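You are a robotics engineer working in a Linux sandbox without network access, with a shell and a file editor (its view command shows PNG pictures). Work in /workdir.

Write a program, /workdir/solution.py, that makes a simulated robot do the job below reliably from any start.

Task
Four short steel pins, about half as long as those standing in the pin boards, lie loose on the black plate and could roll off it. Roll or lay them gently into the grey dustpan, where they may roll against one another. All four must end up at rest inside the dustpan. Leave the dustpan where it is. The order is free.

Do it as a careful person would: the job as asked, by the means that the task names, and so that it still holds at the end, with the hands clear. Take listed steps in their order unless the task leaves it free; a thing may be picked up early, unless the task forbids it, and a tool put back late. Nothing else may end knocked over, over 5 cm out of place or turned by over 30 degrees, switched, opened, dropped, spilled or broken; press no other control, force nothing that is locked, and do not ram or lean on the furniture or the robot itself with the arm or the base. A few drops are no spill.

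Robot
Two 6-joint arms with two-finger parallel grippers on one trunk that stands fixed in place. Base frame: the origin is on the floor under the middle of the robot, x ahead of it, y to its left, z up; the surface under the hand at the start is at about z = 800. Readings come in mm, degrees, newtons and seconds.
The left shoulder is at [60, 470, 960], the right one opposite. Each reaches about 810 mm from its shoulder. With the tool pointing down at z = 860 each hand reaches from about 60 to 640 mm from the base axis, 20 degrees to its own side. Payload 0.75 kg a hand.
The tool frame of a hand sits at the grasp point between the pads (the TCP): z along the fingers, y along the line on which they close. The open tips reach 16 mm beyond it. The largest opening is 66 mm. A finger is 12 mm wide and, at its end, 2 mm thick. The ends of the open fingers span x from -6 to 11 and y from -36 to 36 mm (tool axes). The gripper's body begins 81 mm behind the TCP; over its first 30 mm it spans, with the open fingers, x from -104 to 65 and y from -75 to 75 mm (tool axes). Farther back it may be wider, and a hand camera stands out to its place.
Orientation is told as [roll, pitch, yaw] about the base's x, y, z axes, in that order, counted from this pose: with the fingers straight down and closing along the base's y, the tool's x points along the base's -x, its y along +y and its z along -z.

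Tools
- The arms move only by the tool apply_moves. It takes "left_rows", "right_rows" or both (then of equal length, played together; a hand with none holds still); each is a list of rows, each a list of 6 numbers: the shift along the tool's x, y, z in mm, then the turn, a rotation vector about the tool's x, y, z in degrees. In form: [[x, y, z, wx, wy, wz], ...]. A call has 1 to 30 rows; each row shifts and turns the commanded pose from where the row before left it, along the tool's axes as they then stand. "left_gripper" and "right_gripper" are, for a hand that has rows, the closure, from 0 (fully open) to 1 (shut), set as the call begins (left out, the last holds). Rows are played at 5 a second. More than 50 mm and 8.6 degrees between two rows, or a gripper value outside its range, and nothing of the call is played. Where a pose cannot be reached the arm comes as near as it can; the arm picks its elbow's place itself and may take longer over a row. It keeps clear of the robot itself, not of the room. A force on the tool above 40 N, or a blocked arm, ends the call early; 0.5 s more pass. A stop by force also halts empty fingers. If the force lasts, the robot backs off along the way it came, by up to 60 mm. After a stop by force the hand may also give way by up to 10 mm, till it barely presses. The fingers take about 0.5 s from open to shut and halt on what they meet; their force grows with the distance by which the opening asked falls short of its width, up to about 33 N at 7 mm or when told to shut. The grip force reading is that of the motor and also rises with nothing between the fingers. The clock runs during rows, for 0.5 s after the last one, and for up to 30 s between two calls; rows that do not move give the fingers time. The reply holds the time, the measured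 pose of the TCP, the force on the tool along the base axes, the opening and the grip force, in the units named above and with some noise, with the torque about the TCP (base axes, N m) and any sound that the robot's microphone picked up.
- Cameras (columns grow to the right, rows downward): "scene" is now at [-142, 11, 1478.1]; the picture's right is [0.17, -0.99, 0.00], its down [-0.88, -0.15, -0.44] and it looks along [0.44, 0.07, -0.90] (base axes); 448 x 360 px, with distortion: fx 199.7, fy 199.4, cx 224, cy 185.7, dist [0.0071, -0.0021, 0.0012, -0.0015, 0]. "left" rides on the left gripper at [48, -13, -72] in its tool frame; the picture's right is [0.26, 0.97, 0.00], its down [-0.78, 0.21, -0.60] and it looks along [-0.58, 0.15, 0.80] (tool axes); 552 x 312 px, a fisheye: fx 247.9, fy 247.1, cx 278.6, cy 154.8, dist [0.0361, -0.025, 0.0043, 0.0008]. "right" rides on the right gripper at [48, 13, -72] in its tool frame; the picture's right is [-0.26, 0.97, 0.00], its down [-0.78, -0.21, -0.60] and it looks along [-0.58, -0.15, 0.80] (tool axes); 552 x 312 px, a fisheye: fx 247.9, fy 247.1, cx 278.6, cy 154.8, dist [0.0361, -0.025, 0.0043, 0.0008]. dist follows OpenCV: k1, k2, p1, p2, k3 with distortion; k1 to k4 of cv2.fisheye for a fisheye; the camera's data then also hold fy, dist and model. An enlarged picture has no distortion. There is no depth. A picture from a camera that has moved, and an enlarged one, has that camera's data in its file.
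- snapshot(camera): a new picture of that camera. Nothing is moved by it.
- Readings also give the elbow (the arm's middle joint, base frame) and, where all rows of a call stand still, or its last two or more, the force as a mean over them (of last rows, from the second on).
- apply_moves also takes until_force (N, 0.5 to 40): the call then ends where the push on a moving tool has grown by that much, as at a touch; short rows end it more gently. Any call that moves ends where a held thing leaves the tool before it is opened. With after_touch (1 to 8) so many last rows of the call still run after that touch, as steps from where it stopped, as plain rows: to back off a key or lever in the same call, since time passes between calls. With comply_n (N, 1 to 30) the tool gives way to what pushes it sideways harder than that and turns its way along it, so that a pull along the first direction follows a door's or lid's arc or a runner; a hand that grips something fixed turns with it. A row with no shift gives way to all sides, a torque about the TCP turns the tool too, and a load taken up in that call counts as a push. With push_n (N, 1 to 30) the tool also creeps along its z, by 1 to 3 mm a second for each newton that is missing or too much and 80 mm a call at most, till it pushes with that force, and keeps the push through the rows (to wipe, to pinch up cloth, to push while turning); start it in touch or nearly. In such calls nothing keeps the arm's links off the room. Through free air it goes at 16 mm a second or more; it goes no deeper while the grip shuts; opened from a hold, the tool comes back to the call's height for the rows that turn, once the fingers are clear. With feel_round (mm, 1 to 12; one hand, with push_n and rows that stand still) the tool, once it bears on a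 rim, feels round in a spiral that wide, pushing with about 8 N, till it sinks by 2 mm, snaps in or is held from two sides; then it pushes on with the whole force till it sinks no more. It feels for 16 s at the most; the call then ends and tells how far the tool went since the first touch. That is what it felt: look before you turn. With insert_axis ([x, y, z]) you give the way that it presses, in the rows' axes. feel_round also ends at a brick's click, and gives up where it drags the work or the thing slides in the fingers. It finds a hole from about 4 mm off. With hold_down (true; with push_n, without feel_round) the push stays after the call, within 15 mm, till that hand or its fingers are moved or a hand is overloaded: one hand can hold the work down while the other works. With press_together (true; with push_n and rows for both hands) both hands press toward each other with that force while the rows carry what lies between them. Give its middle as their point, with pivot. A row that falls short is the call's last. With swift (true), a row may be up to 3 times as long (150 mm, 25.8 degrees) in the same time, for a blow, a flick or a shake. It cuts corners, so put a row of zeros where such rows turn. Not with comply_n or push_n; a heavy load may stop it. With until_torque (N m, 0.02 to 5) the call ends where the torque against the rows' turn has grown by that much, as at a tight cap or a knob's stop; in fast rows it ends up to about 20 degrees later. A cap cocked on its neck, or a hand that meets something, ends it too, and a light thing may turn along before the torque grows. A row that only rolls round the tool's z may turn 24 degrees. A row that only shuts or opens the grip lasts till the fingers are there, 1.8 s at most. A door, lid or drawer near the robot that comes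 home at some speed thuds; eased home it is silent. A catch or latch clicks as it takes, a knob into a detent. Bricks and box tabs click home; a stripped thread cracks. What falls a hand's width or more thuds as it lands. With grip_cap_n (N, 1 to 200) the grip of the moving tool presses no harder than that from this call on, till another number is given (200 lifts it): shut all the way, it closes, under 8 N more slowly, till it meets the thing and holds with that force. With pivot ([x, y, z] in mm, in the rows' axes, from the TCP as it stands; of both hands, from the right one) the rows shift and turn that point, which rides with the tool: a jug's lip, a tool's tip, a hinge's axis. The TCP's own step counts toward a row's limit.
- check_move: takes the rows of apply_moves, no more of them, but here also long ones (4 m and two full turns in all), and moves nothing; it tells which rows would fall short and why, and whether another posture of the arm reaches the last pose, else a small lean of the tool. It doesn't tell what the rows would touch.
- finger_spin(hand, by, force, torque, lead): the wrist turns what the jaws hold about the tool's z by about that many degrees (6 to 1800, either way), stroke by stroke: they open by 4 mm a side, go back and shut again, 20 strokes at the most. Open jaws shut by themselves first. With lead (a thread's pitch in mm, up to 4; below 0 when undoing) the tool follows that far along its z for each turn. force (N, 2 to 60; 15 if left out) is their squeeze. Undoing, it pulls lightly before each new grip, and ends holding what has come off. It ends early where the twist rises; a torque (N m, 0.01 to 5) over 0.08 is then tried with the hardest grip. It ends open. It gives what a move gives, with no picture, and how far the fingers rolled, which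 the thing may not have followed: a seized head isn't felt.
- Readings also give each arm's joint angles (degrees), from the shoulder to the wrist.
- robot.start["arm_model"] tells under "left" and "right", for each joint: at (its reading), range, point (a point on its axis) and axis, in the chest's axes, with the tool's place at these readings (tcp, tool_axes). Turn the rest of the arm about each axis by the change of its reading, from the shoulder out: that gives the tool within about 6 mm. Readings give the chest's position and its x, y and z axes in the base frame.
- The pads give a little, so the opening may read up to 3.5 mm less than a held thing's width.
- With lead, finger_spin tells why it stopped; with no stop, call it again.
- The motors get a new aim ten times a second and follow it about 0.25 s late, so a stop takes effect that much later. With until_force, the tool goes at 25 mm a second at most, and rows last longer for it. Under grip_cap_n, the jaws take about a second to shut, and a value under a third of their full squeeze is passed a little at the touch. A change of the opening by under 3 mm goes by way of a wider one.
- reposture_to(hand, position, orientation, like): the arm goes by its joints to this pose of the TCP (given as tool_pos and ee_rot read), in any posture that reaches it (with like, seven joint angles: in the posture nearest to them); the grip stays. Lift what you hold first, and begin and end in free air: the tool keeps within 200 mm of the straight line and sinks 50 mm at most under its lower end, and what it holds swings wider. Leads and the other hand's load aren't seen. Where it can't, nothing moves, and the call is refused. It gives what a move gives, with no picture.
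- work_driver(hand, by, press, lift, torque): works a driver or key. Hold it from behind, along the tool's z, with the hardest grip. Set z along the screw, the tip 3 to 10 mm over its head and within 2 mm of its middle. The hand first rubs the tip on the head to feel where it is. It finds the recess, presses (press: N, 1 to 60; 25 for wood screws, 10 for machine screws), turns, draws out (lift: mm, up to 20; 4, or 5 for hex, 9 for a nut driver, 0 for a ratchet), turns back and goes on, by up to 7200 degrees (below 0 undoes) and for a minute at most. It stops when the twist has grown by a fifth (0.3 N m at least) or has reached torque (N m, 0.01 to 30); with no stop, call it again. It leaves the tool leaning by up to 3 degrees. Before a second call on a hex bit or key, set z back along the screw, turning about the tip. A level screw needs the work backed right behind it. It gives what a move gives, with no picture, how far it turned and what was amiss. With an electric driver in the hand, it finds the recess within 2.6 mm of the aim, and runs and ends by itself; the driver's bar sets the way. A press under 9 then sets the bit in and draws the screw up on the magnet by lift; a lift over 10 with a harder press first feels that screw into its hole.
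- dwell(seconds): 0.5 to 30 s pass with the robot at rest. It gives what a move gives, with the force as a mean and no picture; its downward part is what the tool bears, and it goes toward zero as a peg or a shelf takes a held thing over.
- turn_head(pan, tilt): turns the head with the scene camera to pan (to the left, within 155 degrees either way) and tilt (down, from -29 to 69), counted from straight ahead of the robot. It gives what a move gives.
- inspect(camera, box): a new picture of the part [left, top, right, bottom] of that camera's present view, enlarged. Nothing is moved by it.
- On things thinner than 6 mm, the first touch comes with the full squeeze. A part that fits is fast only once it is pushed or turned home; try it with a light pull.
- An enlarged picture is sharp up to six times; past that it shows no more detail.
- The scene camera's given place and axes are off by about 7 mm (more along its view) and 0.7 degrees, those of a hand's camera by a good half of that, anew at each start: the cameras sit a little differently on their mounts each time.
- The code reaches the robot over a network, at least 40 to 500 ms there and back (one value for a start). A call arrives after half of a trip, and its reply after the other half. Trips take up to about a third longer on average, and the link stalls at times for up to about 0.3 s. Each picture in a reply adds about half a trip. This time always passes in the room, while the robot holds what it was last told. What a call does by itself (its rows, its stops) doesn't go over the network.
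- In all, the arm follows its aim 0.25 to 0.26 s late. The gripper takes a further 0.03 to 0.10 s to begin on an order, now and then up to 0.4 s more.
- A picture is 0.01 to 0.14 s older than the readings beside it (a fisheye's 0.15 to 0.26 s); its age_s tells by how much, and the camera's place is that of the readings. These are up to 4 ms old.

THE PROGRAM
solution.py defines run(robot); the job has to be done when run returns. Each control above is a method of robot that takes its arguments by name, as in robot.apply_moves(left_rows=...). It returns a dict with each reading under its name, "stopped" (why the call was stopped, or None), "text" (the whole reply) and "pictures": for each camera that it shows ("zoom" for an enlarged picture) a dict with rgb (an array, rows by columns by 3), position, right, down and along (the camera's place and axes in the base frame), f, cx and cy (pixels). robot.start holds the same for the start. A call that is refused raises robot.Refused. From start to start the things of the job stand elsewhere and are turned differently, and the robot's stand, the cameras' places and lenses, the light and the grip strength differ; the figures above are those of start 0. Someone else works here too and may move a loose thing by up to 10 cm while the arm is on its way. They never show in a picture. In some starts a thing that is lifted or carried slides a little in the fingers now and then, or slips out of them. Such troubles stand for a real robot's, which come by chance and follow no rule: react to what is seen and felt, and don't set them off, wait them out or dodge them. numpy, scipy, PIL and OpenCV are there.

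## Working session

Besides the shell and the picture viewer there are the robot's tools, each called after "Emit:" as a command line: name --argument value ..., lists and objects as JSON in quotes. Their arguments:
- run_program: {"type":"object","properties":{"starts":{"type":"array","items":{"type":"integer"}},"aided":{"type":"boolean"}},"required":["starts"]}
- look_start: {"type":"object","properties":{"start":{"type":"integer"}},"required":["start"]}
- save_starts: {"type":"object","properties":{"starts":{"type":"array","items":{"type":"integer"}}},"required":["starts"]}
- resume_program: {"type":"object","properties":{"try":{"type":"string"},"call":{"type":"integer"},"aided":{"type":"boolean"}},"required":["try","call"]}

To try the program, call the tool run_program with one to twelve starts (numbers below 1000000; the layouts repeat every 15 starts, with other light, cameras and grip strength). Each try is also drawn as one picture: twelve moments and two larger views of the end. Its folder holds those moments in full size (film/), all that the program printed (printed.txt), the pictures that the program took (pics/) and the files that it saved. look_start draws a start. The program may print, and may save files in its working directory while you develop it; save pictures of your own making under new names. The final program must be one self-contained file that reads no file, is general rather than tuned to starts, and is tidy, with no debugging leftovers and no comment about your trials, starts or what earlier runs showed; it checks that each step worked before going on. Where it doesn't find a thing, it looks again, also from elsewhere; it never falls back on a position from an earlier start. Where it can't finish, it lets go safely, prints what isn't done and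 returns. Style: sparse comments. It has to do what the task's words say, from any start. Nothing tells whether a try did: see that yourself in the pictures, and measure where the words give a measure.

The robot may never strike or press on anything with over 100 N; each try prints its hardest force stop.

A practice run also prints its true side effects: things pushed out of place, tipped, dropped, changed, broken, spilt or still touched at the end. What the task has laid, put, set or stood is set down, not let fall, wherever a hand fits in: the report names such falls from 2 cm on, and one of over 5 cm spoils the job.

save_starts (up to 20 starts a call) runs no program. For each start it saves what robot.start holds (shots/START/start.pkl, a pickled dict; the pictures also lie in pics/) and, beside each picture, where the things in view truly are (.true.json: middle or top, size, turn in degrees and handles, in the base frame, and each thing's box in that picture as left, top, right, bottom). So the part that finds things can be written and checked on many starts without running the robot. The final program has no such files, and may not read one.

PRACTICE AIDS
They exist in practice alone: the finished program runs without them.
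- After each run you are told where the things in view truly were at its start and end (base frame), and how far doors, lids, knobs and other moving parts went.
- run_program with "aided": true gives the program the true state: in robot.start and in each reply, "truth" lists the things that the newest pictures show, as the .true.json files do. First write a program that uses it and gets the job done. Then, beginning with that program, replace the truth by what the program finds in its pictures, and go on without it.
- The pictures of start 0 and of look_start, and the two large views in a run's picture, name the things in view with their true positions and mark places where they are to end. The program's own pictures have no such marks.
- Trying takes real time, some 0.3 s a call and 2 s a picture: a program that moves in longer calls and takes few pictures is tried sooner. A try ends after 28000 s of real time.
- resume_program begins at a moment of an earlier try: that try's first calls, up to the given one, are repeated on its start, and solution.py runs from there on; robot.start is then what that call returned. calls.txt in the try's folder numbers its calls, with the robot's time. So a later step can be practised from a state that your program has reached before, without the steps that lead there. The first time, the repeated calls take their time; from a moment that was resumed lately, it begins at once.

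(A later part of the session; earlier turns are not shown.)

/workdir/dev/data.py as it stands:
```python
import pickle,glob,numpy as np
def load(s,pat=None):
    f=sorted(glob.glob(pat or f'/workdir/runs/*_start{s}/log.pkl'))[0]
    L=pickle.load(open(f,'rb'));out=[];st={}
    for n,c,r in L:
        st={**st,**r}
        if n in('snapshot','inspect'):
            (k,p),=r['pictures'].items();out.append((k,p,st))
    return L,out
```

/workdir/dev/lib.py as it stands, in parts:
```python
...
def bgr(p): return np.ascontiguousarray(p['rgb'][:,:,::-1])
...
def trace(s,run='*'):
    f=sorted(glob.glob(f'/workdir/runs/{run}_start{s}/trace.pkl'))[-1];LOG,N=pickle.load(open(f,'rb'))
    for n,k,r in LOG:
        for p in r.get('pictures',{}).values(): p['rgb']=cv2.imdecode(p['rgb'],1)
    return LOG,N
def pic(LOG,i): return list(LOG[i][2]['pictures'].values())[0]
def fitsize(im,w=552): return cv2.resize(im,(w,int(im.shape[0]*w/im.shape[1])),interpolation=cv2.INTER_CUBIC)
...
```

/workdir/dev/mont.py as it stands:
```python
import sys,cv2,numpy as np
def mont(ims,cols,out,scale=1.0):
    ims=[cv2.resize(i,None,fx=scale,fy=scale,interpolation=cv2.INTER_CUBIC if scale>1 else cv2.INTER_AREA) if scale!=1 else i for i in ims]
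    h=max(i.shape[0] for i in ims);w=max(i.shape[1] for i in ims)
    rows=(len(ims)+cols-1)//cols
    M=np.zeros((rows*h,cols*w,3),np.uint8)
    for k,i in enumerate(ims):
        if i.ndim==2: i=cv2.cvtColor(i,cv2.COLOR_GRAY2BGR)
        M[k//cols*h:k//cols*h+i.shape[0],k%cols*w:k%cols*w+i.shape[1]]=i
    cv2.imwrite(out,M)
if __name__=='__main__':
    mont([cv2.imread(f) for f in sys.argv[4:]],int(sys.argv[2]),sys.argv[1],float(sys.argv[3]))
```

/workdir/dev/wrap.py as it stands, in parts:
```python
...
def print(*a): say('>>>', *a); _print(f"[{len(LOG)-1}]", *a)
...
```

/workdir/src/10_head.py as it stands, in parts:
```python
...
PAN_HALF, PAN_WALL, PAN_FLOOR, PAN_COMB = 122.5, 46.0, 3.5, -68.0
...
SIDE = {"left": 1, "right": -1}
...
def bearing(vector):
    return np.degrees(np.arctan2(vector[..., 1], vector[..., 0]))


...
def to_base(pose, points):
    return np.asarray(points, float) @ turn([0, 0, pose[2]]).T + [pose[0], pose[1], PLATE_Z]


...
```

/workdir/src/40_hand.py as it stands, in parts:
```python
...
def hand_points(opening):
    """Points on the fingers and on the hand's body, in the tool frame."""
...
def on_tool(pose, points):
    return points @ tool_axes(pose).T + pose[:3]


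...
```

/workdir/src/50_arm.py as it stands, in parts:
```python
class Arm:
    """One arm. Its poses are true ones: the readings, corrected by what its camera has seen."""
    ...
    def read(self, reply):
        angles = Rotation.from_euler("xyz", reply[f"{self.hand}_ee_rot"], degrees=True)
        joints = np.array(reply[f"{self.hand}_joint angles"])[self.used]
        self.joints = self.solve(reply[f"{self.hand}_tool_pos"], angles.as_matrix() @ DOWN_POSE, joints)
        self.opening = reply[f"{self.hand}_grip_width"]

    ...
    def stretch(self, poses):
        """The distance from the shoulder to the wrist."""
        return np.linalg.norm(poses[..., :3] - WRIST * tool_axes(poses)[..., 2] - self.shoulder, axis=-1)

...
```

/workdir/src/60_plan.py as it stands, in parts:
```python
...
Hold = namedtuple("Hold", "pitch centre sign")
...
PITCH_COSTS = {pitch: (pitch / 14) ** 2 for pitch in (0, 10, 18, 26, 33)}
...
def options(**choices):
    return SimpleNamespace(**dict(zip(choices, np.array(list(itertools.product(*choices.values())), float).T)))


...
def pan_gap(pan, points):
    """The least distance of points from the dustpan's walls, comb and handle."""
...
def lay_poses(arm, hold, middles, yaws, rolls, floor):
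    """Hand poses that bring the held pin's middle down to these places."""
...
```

View /workdir/start0/pics/000_scene.png

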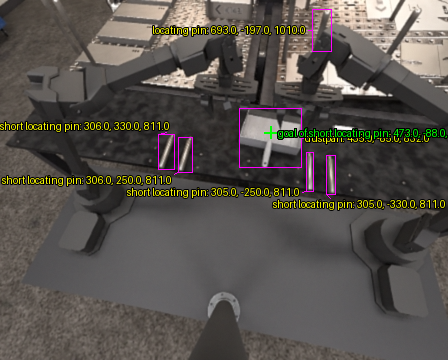

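View /workdir/runs/011_start0/film.png

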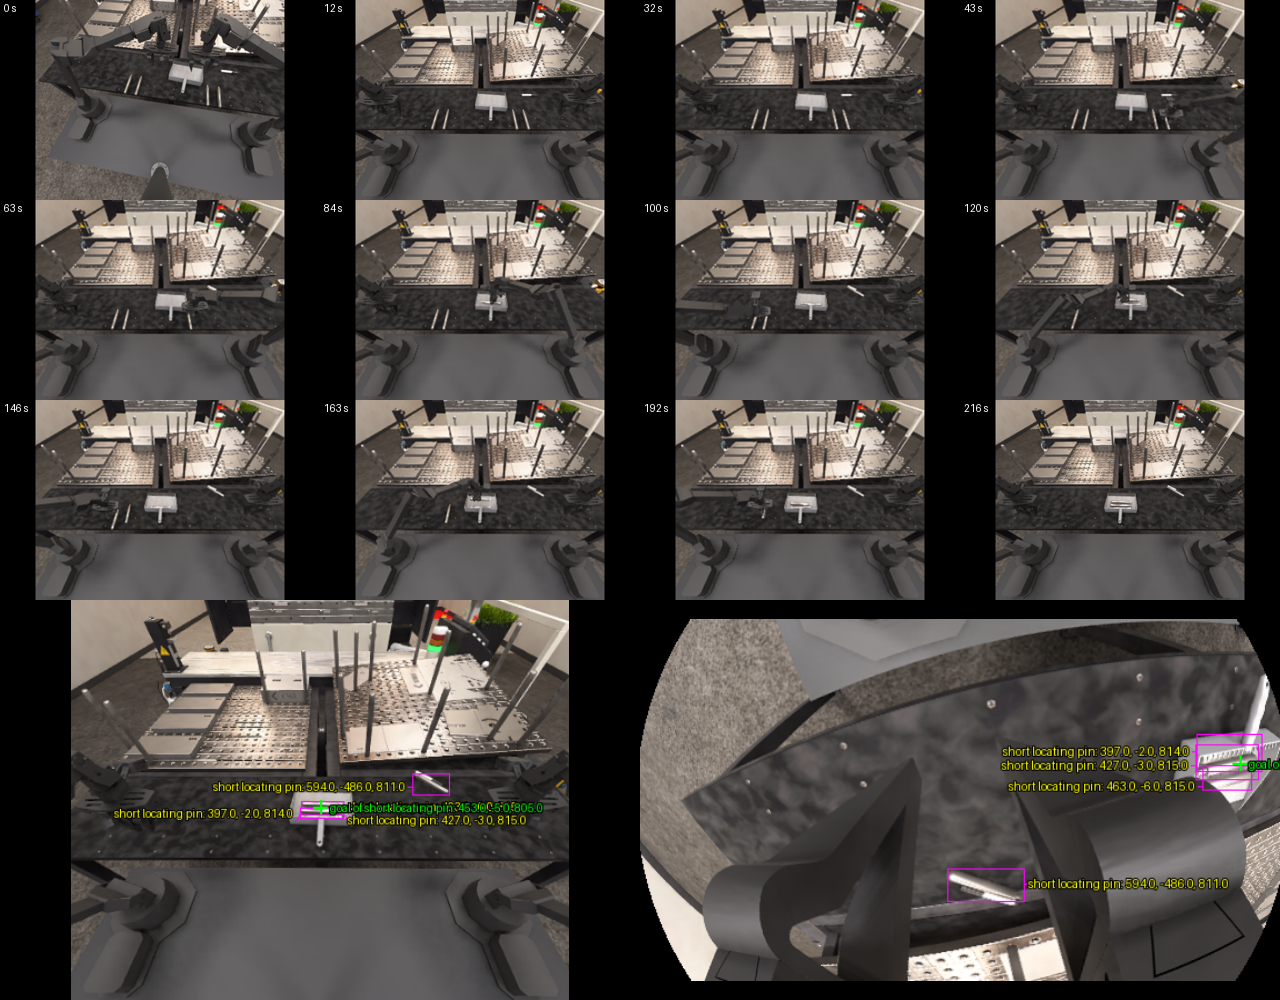

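```bash
cd /workdir && cat runs/011_start0/trace.txt | cut -c1-200 | sed -n 14,110p; cat runs/011_start0/printed.txt | tail -30
```

```text
[17 32s]    move r [ 190. -430. 1060.    0.    0.    0.] err [ 0.6 -0.5 -0.4  0.   0.5  0.5] F10 w29.9 
[20 32s] SURVEY [475.1 -86.1  -5.6] loose [ 303.5 -247.5   -0.2] [ 302.5 -327.5   -0.5] [306.5 332.9  -0.5] [306.  253.2  -0.8] laid 
      truth pan[473. -88.  -5.] (306,250,11) (305,-250,11) (306,330,11) (305,-330,11)
[20 32s] TASK right [ 302.5 -327.5   -0.5] cost7  [ 304.2 -327.5  817.1   -0.5    0.    10. ] 44.0
[21 38s]    move r [ 304.2 -327.5  902.1   -0.5    0.    10. ] err [-2.9  3.1 -0.9  0.3 -0.1 -0.2] F11 w44.0 
[22 38s]    refind [ 300.  -327.5   -2. ] exp [ 302.5 -327.5   -0.5]
[23 40s]    move r [ 301.7 -327.5  849.1   -2.     0.    10. ] err [1.5 2.2 2.6 0.1 0.2 0.1] F9 w44.0 
[24 40s]    refind [ 300.5 -327.5   -1.2] exp [ 300.  -327.5   -2. ]
[25 43s]    move r [ 302.2 -327.5  815.6   -1.2    0.    10. ] err [ 0.   0.8  1.5  0.1 -0.   0.1] F19 w44.1 
[26 43s]    refind [ 302.5 -327.9    0.2] exp [ 300.5 -327.5   -1.2]
[27 45s]    grip 0 21.2 pan[473. -88.  -5.] (306,250,11) (305,-250,11) (306,330,11) (305,-331,11)
[28 47s]    move r [ 302.6 -328.3  842.2   -1.1    0.1   10.2] err [-2.5 -1.  -4.2  0.  -0.1 -0.8] F14 w20.9 
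[28 47s] PICKED [1.2 0.  6. ] pan[473. -88.  -5.] (306,250,11) (305,-250,11) (306,330,11) (303,-332,32 a0 t89)
[29 49s]    move r [ 300.1 -329.2  885.    -1.    -0.     9.3] err [ 0.8 -0.6 -0.9 -0.2 -0.3  0. ] F13 w20.9 
[30 52s] >>> Looking again: the right arm stopped: stopped in row 12 (right hand): the held thing left the tool; the commanded pose is now the measured one.
[31 54s]    move r [ 401.9 -168.4  903.4   56.7    8.     8.7] err [-0.  -4.5 10.2 -0.2 -0.9  1.2] F9 w0.0 
[32 57s]    move r [ 190. -430. 1060.    0.    0.    0.] err [-1.   0.2  3.6 -0.1  1.2  1. ] F8 w0.0 
[35 57s] SURVEY [475.1 -86.2  -5.6] loose [306.5 332.9  -0.5] [305.5 253.2  -0.8] [ 303.  -206.4   -0.2] laid 
      truth pan[473. -88.  -5.] (306,250,11) (305,-209,11 a180) (306,330,11) (594,-486,11 a44)
[35 57s] TASK right [ 303.  -206.4   -0.2] cost7  [ 304.7 -206.4  817.1   -0.2    0.    10. ] 44.0
[36 63s]    move r [ 304.7 -206.4  902.1   -0.2    0.    10. ] err [-3.5  1.  -7.  -0.  -1.5  0.4] F13 w43.6 
[37 63s]    refind [ 298.  -206.    -1.8] exp [ 303.  -206.4   -0.2]
[38 66s]    move r [ 299.7 -206.   849.1   -1.8    0.    10. ] err [ 1.7  0.2  0.8  0.2 -0.   0.6] F8 w43.6 
[39 66s]    refind [ 297.5 -206.3   -0.8] exp [ 298.  -206.    -1.8]
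[40 68s]    move r [ 299.2 -206.4  815.6   -0.8    0.    10. ] err [ 2.7 -0.6  1.3 -0.2 -0.2  0.1] F8 w43.6 
[41 68s]    refind [ 300.  -207.1   -0.2] exp [ 297.5 -206.3   -0.8]
[42 70s]    grip 0 20.9 pan[473. -88.  -5.] (306,250,11) (305,-211,11 a180) (306,330,11) (594,-486,11 a44)
[43 72s]    move r [ 302.  -207.1  841.4   -0.9   -0.    10. ] err [-3.5 -2.6 -3.6 -0.1 -0.6 -0.8] F13 w20.9 
[43 72s] PICKED [ 3.  -0.   5.7] pan[473. -88.  -5.] (306,250,11) (302,-213,32 a180 t89) (306,330,11) (594,-486,11 a44)
[44 74s]    move r [ 298.5 -209.7  885.    -0.9   -0.6    9.2] err [-0.9  0.5  0.8  0.1  0.2 -0. ] F13 w20.9 
[45 78s]    move r [446.1 -87.8 885.   84.4  12.   10. ] err [-1.8  0.8  1.6  0.7 -0.1  0.9] F27 w20.9 
[45 78s] CARRIED pan[473. -88.  -5.] (306,250,11) in(-31,-1,83 a0 t92) (306,330,11) (594,-486,11 a44)
[46 78s]    sight [471.9 -84.1  -5.6] exp [475.1 -86.2  -5.6] jerr [-1.4  0.3 -0.8  3.9  1.4 -2.7]
[47 80s]    move r [442.9 -85.7 855.6  84.4  12.   10. ] err [ 2.3 -0.2 -1.  -0.   0.1 -0.1] F10 w20.9 
[48 81s]    move r [442.9 -85.7 855.6  84.4  12.   10. ] err [ 0.3 -0.4 -4.  -0.1  0.2 -0.2] F30 w20.9 
[49 82s]    move r [442.9 -85.7 855.6  84.4  12.   10. ] err [-0.8  0.1 -1.7 -0.   0.2 -0.2] F18 w20.9 
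[50 84s]    move r [442.9 -85.7 831.6  84.4  12.   10. ] err [ 0.4  1.4  7.5  0.4 -0.5  0.6] F6 w20.9 
[51 86s]    move r [442.9 -85.7 823.6  84.4  12.   10. ] err [-1.1 -0.3 -0.8 -0.2  0.3 -0.3] F14 w20.9 pan[473. -88.  -5.] (306,250,11) in(-33,0,17 a0 t91) (306,330,11) (594,-486,11 a44)
[52 87s]    grip 29.0 28.9 pan[479. -87.  -5.] (306,250,11) in(-38,-0,14) (306,330,11) (594,-486,11 a44)
[53 89s]    move r [447.7 -85.2 847.8  84.1  12.   10.2] err [-1.  -0.9 -2.4  0.1  0.4 -0.4] F9 w28.9 
[54 94s]    move r [ 190. -430. 1060.    0.    0.    0.] err [-2.2  1.1  3.  -0.2  1.4  0.8] F12 w28.9 
[57 94s] SURVEY [480.8 -85.   -5.4] loose [306.5 333.2  -0.5] [306.  253.5  -0.8] laid [-31.1  -0.5  -0.2] 
      truth pan[479. -87.  -5.] (306,250,11) in(-38,-0,14) (306,330,11) (594,-486,11 a44)
[57 94s] TASK left [306.  253.5  -0.8] cost18  [304.9 253.5 817.6  -0.8   0.   33. ] 44.0
[58 99s]    move l [304.9 253.5 902.6  -0.8   0.   33. ] err [-6.4 -7.5  1.7 -0.7 -1.3  0.5] F8 w44.2 
[59 99s]    refind [297.5 254.7  -1.8] exp [306.  253.5  -0.8]
[60 102s]    move l [296.4 254.8 849.6  -1.8   0.   33. ] err [ 1.5 -1.3 -0.2 -0.1  0.1 -0.3] F7 w44.2 
[61 102s]    refind [300.4 252.4  -2. ] exp [297.5 254.7  -1.8]
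[62 104s]    move l [299.4 252.4 816.1  -2.    0.   33. ] err [ 0.3  0.3  1.3  0.1 -0.1  0.4] F15 w44.2 
[63 104s]    refind [313.4 251.9  -2. ] exp [300.4 252.4  -2. ]
[64 106s]    grip 0 21.1 pan[479. -87.  -5.] (306,251,11) in(-38,-0,14) (306,330,11) (594,-486,11 a44)
[65 108s]    move l [300.  252.8 842.5  -2.   -0.   33.5] err [-1.1  0.6 -4.5  0.1  0.3 -0.5] F13 w20.8 
[65 108s] PICKED [-7.5 -0.  12.9] pan[479. -87.  -5.] (304,252,32 a-1) in(-38,-0,14) (306,330,11) (594,-486,11 a44)
[66 110s]    move l [298.9 253.4 885.   -1.9   0.3  33. ] err [ 0.7  0.2  0.1 -0.2  0.1 -0.2] F14 w20.8 
[67 114s]    move l [488.1 -79.8 885.  -95.4  12.   33.5] err [-8.2 -1.6 -5.9 -0.4 -1.1 -0.8] F32 w20.8 
[67 114s] CARRIED pan[479. -87.  -5.] in(-0,1,74 a-1 t91) in(-38,-0,14) (306,330,11) (594,-486,11 a44)
[68 114s]    sight [477.6 -89.3  -5.4] exp [480.8 -85.   -5.4] jerr [ 0.4 -0.4  1.3 -0.9 -2.  -0.8]
[69 116s]    move l [485.  -84.  856.1 -95.4  12.   33.5] err [ 0.4  0.8 -4.9 -0.4 -0.5 -0.3] F29 w20.8 
[70 118s] >>> Looking again: the left arm stopped: stopped in row 2 (left hand): the force on the tool passed its limit at 40 N (the readings are from after the stop); the commanded pose is now the me
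[71 119s]    move l [484.1 -84.5 885.  -95.6  11.7  33.3] err [ -2.3   3.1 -27.3  -0.2  -1.5  -1.5] F30 w20.8 
[72 120s] >>> Looking again: the left arm stopped: stopped in row 3 (left hand): the force on the tool passed its limit at 40 N (the readings are from after the stop); the commanded pose is now the me
[73 122s]    move l [475.  -68.  885.  -92.2   8.1  30.6] err [  0.4  -0.5 -19.5  -0.3  -0.8  -1. ] F14 w20.8 
[74 126s]    move l [346.  242.8 885.    0.    0.   33.5] err [-5.5  5.7 -8.9 -0.3 -0.  -0.7] F17 w20.8 
[74 126s] CARRIED pan[455.  -6.  -3.] (346,246,71 a0 t93) in(-48,1,14 a3) (306,330,11) (594,-486,11 a44)
[75 128s]    move l [346.  242.8 849.6   0.    0.   33.5] err [-0.5  0.5  3.  -0.  -0.3  0.2] F9 w20.8 
[76 129s]    move l [346.  242.8 849.6   0.    0.   33.5] err [ 1.2 -1.9  0.   0.  -0.2  0.1] F12 w20.8 
[77 131s]    move l [346.  242.8 825.6   0.    0.   33.5] err [ 1.2  0.3  1.8  0.1 -0.   0.4] F5 w20.8 pan[455.  -6.  -3.] (354,240,22 a0 t94) in(-48,1,14 a3) (306,330,11) (594,-486,11 a44)
[78 133s]    move l [346.  242.8 817.6   0.    0.   33.5] err [-0.2 -0.2 -0.4  0.   0.   0.3] F6 w20.8 pan[455.  -6.  -3.] (352,240,12 a1) in(-48,1,14 a3) (306,330,11) (594,-486,11 a44)
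[79 135s]    grip 29.0 28.7 pan[455.  -6.  -3.] (352,244,11 a1) in(-48,1,14 a3) (306,330,11) (594,-486,11 a44)
[80 137s]    move l [345.1 242.8 841.3   0.1   0.2  33.5] err [-0.3  0.6 -0.9 -0.  -0.1 -0. ] F12 w28.7 
[81 140s]    move l [ 190.  430. 1060.    0.    0.    0.] err [-5.6 -4.4 -3.3 -3.  -3.1 -0.4] F9 w28.7 
[84 140s] SURVEY [458.1  -3.   -3.2] loose [307.  333.9  -0.5] [353.5 249.2   0.2] laid [-31.1  -0.5  -0.2] 
      truth pan[455.  -6.  -3.] (352,245,11 a1) in(-48,1,14 a3) (306,330,11) (594,-486,11 a44)
[84 140s] TASK left [307.  333.9  -0.5] cost5  [307.7 333.9 817.6  -0.5   0.   18. ] 44.0
[85 146s]    move l [307.7 333.9 902.6  -0.5   0.   18. ] err [  1.6 -11.9   2.2  -0.3  -0.7   0.9] F7 w43.9 
[86 146s]    refind [294.5 333.2  -1.2] exp [307.  333.9  -0.5]
[87 148s]    move l [295.2 333.2 849.6  -1.2   0.   18. ] err [ 1.4 -0.5  0.2  0.1  0.1  0.1] F8 w43.9 
[88 148s]    refind [295.  332.8  -1.2] exp [294.5 333.2  -1.2]
[89 150s]    move l [295.7 332.8 816.1  -1.2   0.   18. ] err [ 1.5 -0.6  0.3  0.1  0.2  0.2] F7 w43.9 
[90 150s]    refind [297.  332.4  -1. ] exp [295.  332.8  -1.2]
[91 152s]    grip 0 20.7 pan[455.  -6.  -3.] (352,245,11 a1) in(-48,1,14 a3) (306,330,11) (594,-486,11 a44)
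[92 154s]    move l [296.8 331.8 841.1  -1.2   0.1  18.3] err [-2.3  1.6 -3.2  0.1  0.3 -0.8] F14 w20.7 
[92 154s] PICKED [2.  0.  6.3] pan[455.  -6.  -3.] (352,245,11 a1) in(-48,1,14 a3) (303,331,33 a0 t89) (594,-486,11 a44)
[93 156s]    move l [294.5 333.4 885.   -1.    0.3  17.5] err [-2.5  0.1 -0.3 -0.7 -0.2 -0.4] F14 w20.7 
[94 160s]    move l [466.    3.2 885.  -93.2   6.   18.3] err [-1.7  0.4  3.6 -0.3 -0.  -0.4] F28 w20.7 
[94 160s] CARRIED pan[455.  -6.  -3.] (352,245,11 a1) in(-48,1,14 a3) in(8,2,83 a0 t89) (594,-486,11 a44)
[95 160s]    sight [454.5  -3.2  -3.2] exp [458.1  -3.   -3.2] jerr [ 0.4 -0.5  1.4 -0.8 -2.1 -0.8]
[96 162s]    move l [462.4   3.  854.7 -93.2   6.   18.3] err [ 0.4  0.9  2.2 -0.1  0.   0.1] F6 w20.7 
[97 164s]    move l [462.4   3.  830.7 -93.2   6.   18.3] err [ 1.2 -0.9 -0.2 -0.1  0.   0. ] F5 w20.7 pan[455.  -6.  -3.] (352,245,11 a1) in(-48,1,14 a3) in(8,0,24) (594,-486,11 a44)
[98 166s]    move l [444.2   4.  829.7 -93.2   6.   18.3] err [-2.1 -0.1 -6.9 -0.  -0.3 -0.2] F30 w20.7 pan[455.  -6.  -3.] (352,245,11 a1) in(-48,1,14 a3) in(-13,1,17 a1) (594,-486,11 a44)
[99 167s]    move l [444.2   4.  822.7 -93.2   6.   18.3] err [-0.6  0.9 -0.8  0.1 -0.  -0. ] F25 w20.7 pan[455.  -6.  -3.] (352,245,11 a1) in(-48,1,14 a3) in(-12,2,14) (594,-486,11 a44)
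[100 170s]    grip 29.0 29.1 pan[453.  -5.  -2.] (352,245,11 a1) in(-47,1,14 a2) in(-10,2,15 a-1) (594,-486,11 a44)
[101 172s]    move l [441.5   5.4 847.3 -93.1   5.9  18.4] err [ 0.9 -1.4  4.5  0.   0.2  0.2] F9 w29.1 
[102 176s]    move l [ 190.  430. 1060.    0.    0.    0.] err [-2.3  4.3 -6.4  0.5 -0.7  0.5] F11 w29.1 
[105 176s] SURVEY [455.6  -2.6  -2.9] loose [353.5 249.2   0.5] laid [-41.6  -0.5  -0.2] [-10.6   0.9   0.1] 
      truth pan[453.  -5.  -2.] (352,245,11 a1) in(-47,1,14 a2) in(-10,2,15 a-1) (594,-486,11 a44)
[105 176s] TASK left [353.5 249.2   0.5] cost6  [354.2 249.3 817.6   0.5   0.   18. ] 44.0
[30] Looking again: the right arm stopped: stopped in row 12 (right hand): the held thing left the tool; the commanded pose is now the measured one.
[70] Looking again: the left arm stopped: stopped in row 2 (left hand): the force on the tool passed its limit at 40 N (the readings are from after the stop); the commanded pose is now the measured one.
[72] Looking again: the left arm stopped: stopped in row 3 (left hand): the force on the tool passed its limit at 40 N (the readings are from after the stop); the commanded pose is now the measured one.
[128] All four pins lie in the dustpan.
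[128] END pan[453.  -5.  -2.] in(10,-1,15) in(-56,1,14 a2) in(-26,1,15) (594,-486,11 a44) maxF 33
```

```bash
cd /workdir && cat > dev/c1.py <<'E'
exec(open('dev/lib.py').read())
rows=[]
for f in sorted(glob.glob('runs/01*_start*/trace.pkl')):
    L,N=pickle.load(open(f,'rb'))
    for n in N:
        if n['kind']=='move' and n['pose'][2]>835: rows.append((n['stretch'],np.linalg.norm(n['F']),18<n['w']<23,np.linalg.norm((n['pose']-n['target'])[:3])))
R=np.array(rows)
for lo in range(300,600,15):
    for h in (0,1):
        m=(R[:,0]>=lo)&(R[:,0]<lo+15)&(R[:,2]==h)
        if m.any(): print(lo,'held' if h else 'free',m.sum(),'Fmax %.0f'%R[m,1].max(),'err p50/max %.1f %.1f'%(np.median(R[m,3]),R[m,3].max()),end=' | ')
    print()
m=L[0][2]['arm_model']['left'];print(m)
E
python3 dev/c1.py
```

```text
300 free 16 Fmax 13 err p50/max 3.3 10.8 | 300 held 10 Fmax 17 err p50/max 2.1 8.7 | 
315 free 89 Fmax 13 err p50/max 2.8 10.3 | 315 held 8 Fmax 14 err p50/max 3.2 6.0 | 
330 free 24 Fmax 14 err p50/max 3.7 13.4 | 330 held 9 Fmax 14 err p50/max 2.3 6.3 | 
345 free 6 Fmax 13 err p50/max 5.9 13.6 | 345 held 3 Fmax 13 err p50/max 1.3 6.0 | 
360 free 10 Fmax 13 err p50/max 2.6 7.9 | 360 held 2 Fmax 13 err p50/max 2.7 4.4 | 
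375 free 9 Fmax 15 err p50/max 3.6 6.8 | 375 held 2 Fmax 12 err p50/max 1.1 1.6 | 
390 free 5 Fmax 14 err p50/max 4.3 8.2 | 
405 free 5 Fmax 14 err p50/max 3.7 8.6 | 405 held 1 Fmax 12 err p50/max 1.9 1.9 | 
420 free 28 Fmax 16 err p50/max 1.8 11.5 | 420 held 23 Fmax 20 err p50/max 2.0 5.7 | 
435 free 15 Fmax 16 err p50/max 7.3 11.2 | 435 held 18 Fmax 19 err p50/max 1.5 3.3 | 
450 free 5 Fmax 17 err p50/max 3.5 16.2 | 450 held 4 Fmax 19 err p50/max 2.5 3.9 | 
465 free 2 Fmax 17 err p50/max 7.8 14.7 | 

495 free 7 Fmax 21 err p50/max 8.0 11.8 | 495 held 1 Fmax 12 err p50/max 1.8 1.8 | 
510 free 15 Fmax 24 err p50/max 2.5 19.5 | 510 held 5 Fmax 11 err p50/max 1.2 8.0 | 
525 free 8 Fmax 24 err p50/max 2.3 17.3 | 525 held 3 Fmax 22 err p50/max 1.7 3.5 | 
540 free 20 Fmax 24 err p50/max 2.1 11.2 | 540 held 30 Fmax 30 err p50/max 2.3 7.7 | 
555 free 12 Fmax 29 err p50/max 1.8 5.3 | 555 held 20 Fmax 34 err p50/max 2.2 7.5 | 
570 held 8 Fmax 34 err p50/max 3.6 4.8 | 
585 held 3 Fmax 35 err p50/max 5.0 19.5 | 
{'at': [50.76, 10.54, 0.0, 78.48, 0.01, 91.72, 50.64], 'range': [[-175.0, 175.0], [-104.0, 70.0], [0.0, 0.0], [2.0, 178.0], [-175.0, 175.0], [-105.0, 126.0], [-175.0, 175.0]], 'point': [[60.0, 470.0, -48.0], [60.0, 470.0, 0.0], [60.0, 470.0, 0.0], [131.8, 382.1, 284.0], [258.3, 227.3, 287.4], [321.5, 149.8, 289.1], [320.6, 150.9, 184.4]], 'axis': [[0.0, 0.0, -1.0], [0.7745, 0.6326, 0.0], [0.0, 0.0, 0.0], [0.7745, 0.6326, 0.0], [-0.6325, 0.7744, -0.017], [0.7745, 0.6326, -0.0002], [0.0083, -0.0099, 0.9999]], 'slides': [False, False, False, False, False, False, False], 'tcp': [319.9, 151.8, 89.4], 'tool_axes': [[-1.0, 0.0013, 0.0075], [0.0013, 1.0, 0.0099], [-0.0075, 0.0099, -0.9999]]}
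```

```bash
cd /workdir && cat > dev/c2.py <<'E'
exec(open('dev/lib.py').read())
ims=[]
for s,run in ((1,'010'),(7,'011'),(11,'011'),(0,'011')):
    L,N=trace(s,run);S=[n for n in N if n['kind']=='survey']
    for n in (S[1],S[len(S)//2+1],S[-1]):
        im=bgr(pic(L,n['call']));ims.append(fitsize(im,448))
print(im.shape)
cv2.imwrite('dev/m1.png',np.vstack([np.hstack(ims[i:i+3]) for i in range(0,12,3)]))
E
python3 dev/c2.py
```

```text
(358, 448, 3)
```

View /workdir/dev/m1.png

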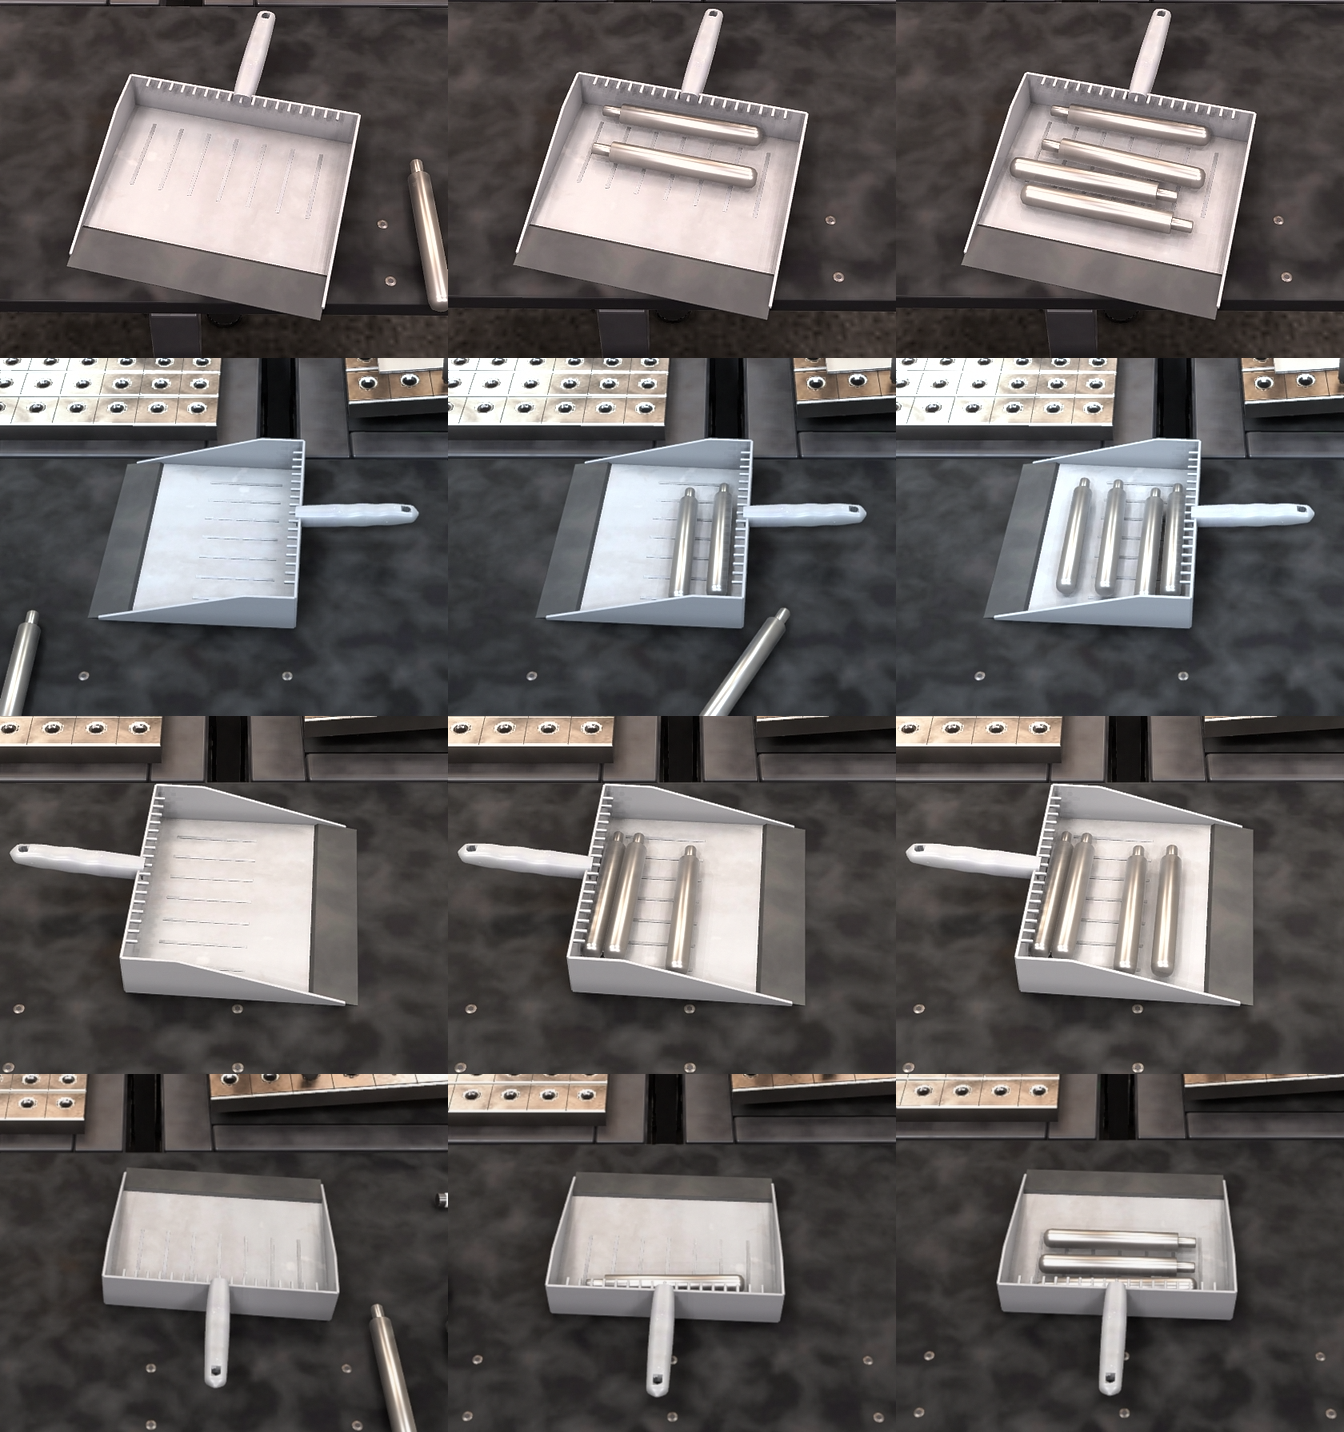

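```bash
cd /workdir && cat > dev/c3.py <<'E'
exec(open('dev/lib.py').read())
class Fake: pass
import pickle
out={}
for s in range(15,30):
    L,o=load(s);P=[t for t in L[0][2]['truth'] if 'top' in t][0];pan=np.array([*P['top'][:2],P['yaw']])
    T=[np.array([t['centre'][0]-6,t['centre'][1],0.]) for t in o[0][2]['truth'] if t['name'].startswith('short')]
    out[s-15]=(L[0][2],pan,T)
    rb=Fake();rb.start=L[0][2];arms={h:Arm(rb,h) for h in SIDE}
    line_=f'{s-15:2d} {pan} x0={T[0][0]:.0f} '
    for h,a in arms.items():
        res=[]
        for u in (-40,-9,22,53):
            best=999
            for pitch in PITCH_COSTS:
                hold=Hold(pitch,np.array([3,0,5.5]),1)
                o_=options(v=(0,-14,14),flip=(90,-90),skew=(0,-8,8),roll=range(-30,31,6))
                poses=lay_poses(a,hold,to_base(pan,np.c_[0*o_.v+u,o_.v,0*o_.v]),pan[2]+o_.flip+o_.skew,o_.roll,PAN_FLOOR)
                st=a.stretch(poses+[0,0,20,0,0,0]);tw=np.abs(poses[:,3]-bearing(poses[:,:3]-a.shoulder))
                for i in np.argsort(st):
                    if tw[i]<150 and pan_gap(pan,on_tool(poses[i],np.vstack(hand_points(29.))))>5:
                        if st[i]<best: best=st[i];b=(pitch,poses[i,4])
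                        break
            res.append(f'{best:.0f}({b[0]},{b[1]:.0f})')
        line_+=h[0]+': '+' '.join(res)+'  '
    print(line_)
pickle.dump(out,open('dev/layouts.pkl','wb'))
E
python3 dev/c3.py
```

```text
 0 [473. -88.  -5.] x0=300 l: 633(33,-18) 558(33,18) 575(33,18) 576(33,30)  r: 505(33,18) 429(33,-18) 446(33,-18) 446(33,-30)  
 1 [420.  -5. 167.] x0=350 l: 477(33,30) 452(33,30) 427(33,30) 403(33,30)  r: 452(33,-30) 439(33,-30) 423(33,-30) 413(33,-30)  
 2 [ 551. -114.    1.] x0=350 l: 696(33,-18) 625(33,18) 642(33,18) 643(33,30)  r: 575(33,18) 487(26,-24) 505(33,-18) 505(33,-30)  
 3 [575. -26. -82.] x0=400 l: 674(33,18) 591(33,-18) 608(33,-18) 608(33,-30)  r: 547(33,30) 530(33,30) 513(33,30) 497(33,30)  
 4 [365. 140. 179.] x0=300 l: 326(33,30) 303(33,30) 281(33,30) 261(33,30)  r: 546(33,-30) 532(33,-30) 517(33,-30) 505(33,-30)  
 5 [ 469.    3. -144.] x0=400 l: 489(33,30) 489(33,12) 480(33,30) 483(33,30)  r: 548(26,-30) 517(26,-30) 486(26,-30) 455(26,-30)  
 6 [480.  86. 162.] x0=400 l: 472(33,30) 442(33,30) 413(33,30) 383(33,30)  r: 560(33,-30) 550(33,-30) 536(33,-30) 529(33,-30)  
 7 [556.  57.  87.] x0=350 l: 516(33,-30) 496(33,-30) 477(33,-30) 460(33,-30)  r: 679(33,-18) 597(33,18) 614(33,18) 614(33,30)  
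 8 [536.  17. -27.] x0=350 l: 664(33,-18) 565(26,24) 578(18,24) 585(33,30)  r: 578(33,30) 540(33,-18) 549(33,-18) 548(33,-30)  
 9 [458.  66. 171.] x0=350 l: 453(33,30) 426(33,30) 400(33,30) 374(33,30)  r: 532(33,-30) 517(33,-30) 501(33,-30) 489(33,-30)  
10 [ 533.  -38. -105.] x0=400 l: 615(33,18) 553(33,-18) 568(33,-18) 568(33,-30)  r: 530(33,30) 502(33,30) 475(33,30) 448(33,30)  
11 [555.   3. -95.] x0=400 l: 613(33,18) 542(33,-18) 559(33,-18) 560(33,-30)  r: 564(33,30) 539(33,30) 515(33,30) 492(33,30)  
12 [458. -45.  22.] x0=350 l: 545(33,-30) 511(33,18) 519(33,18) 518(33,30)  r: 573(33,18) 477(26,-24) 498(18,-24) 497(33,-30)  
13 [ 346. -108.  169.] x0=300 l: 516(33,30) 495(33,30) 477(33,30) 459(33,30)  r: 327(33,-30) 312(33,-30) 296(33,-30) 285(33,-30)  
14 [507.  10.  -6.] x0=350 l: 598(33,-18) 515(33,18) 533(33,18) 533(33,30)  r: 586(33,18) 517(33,-18) 534(33,-18) 535(33,-30)  
```

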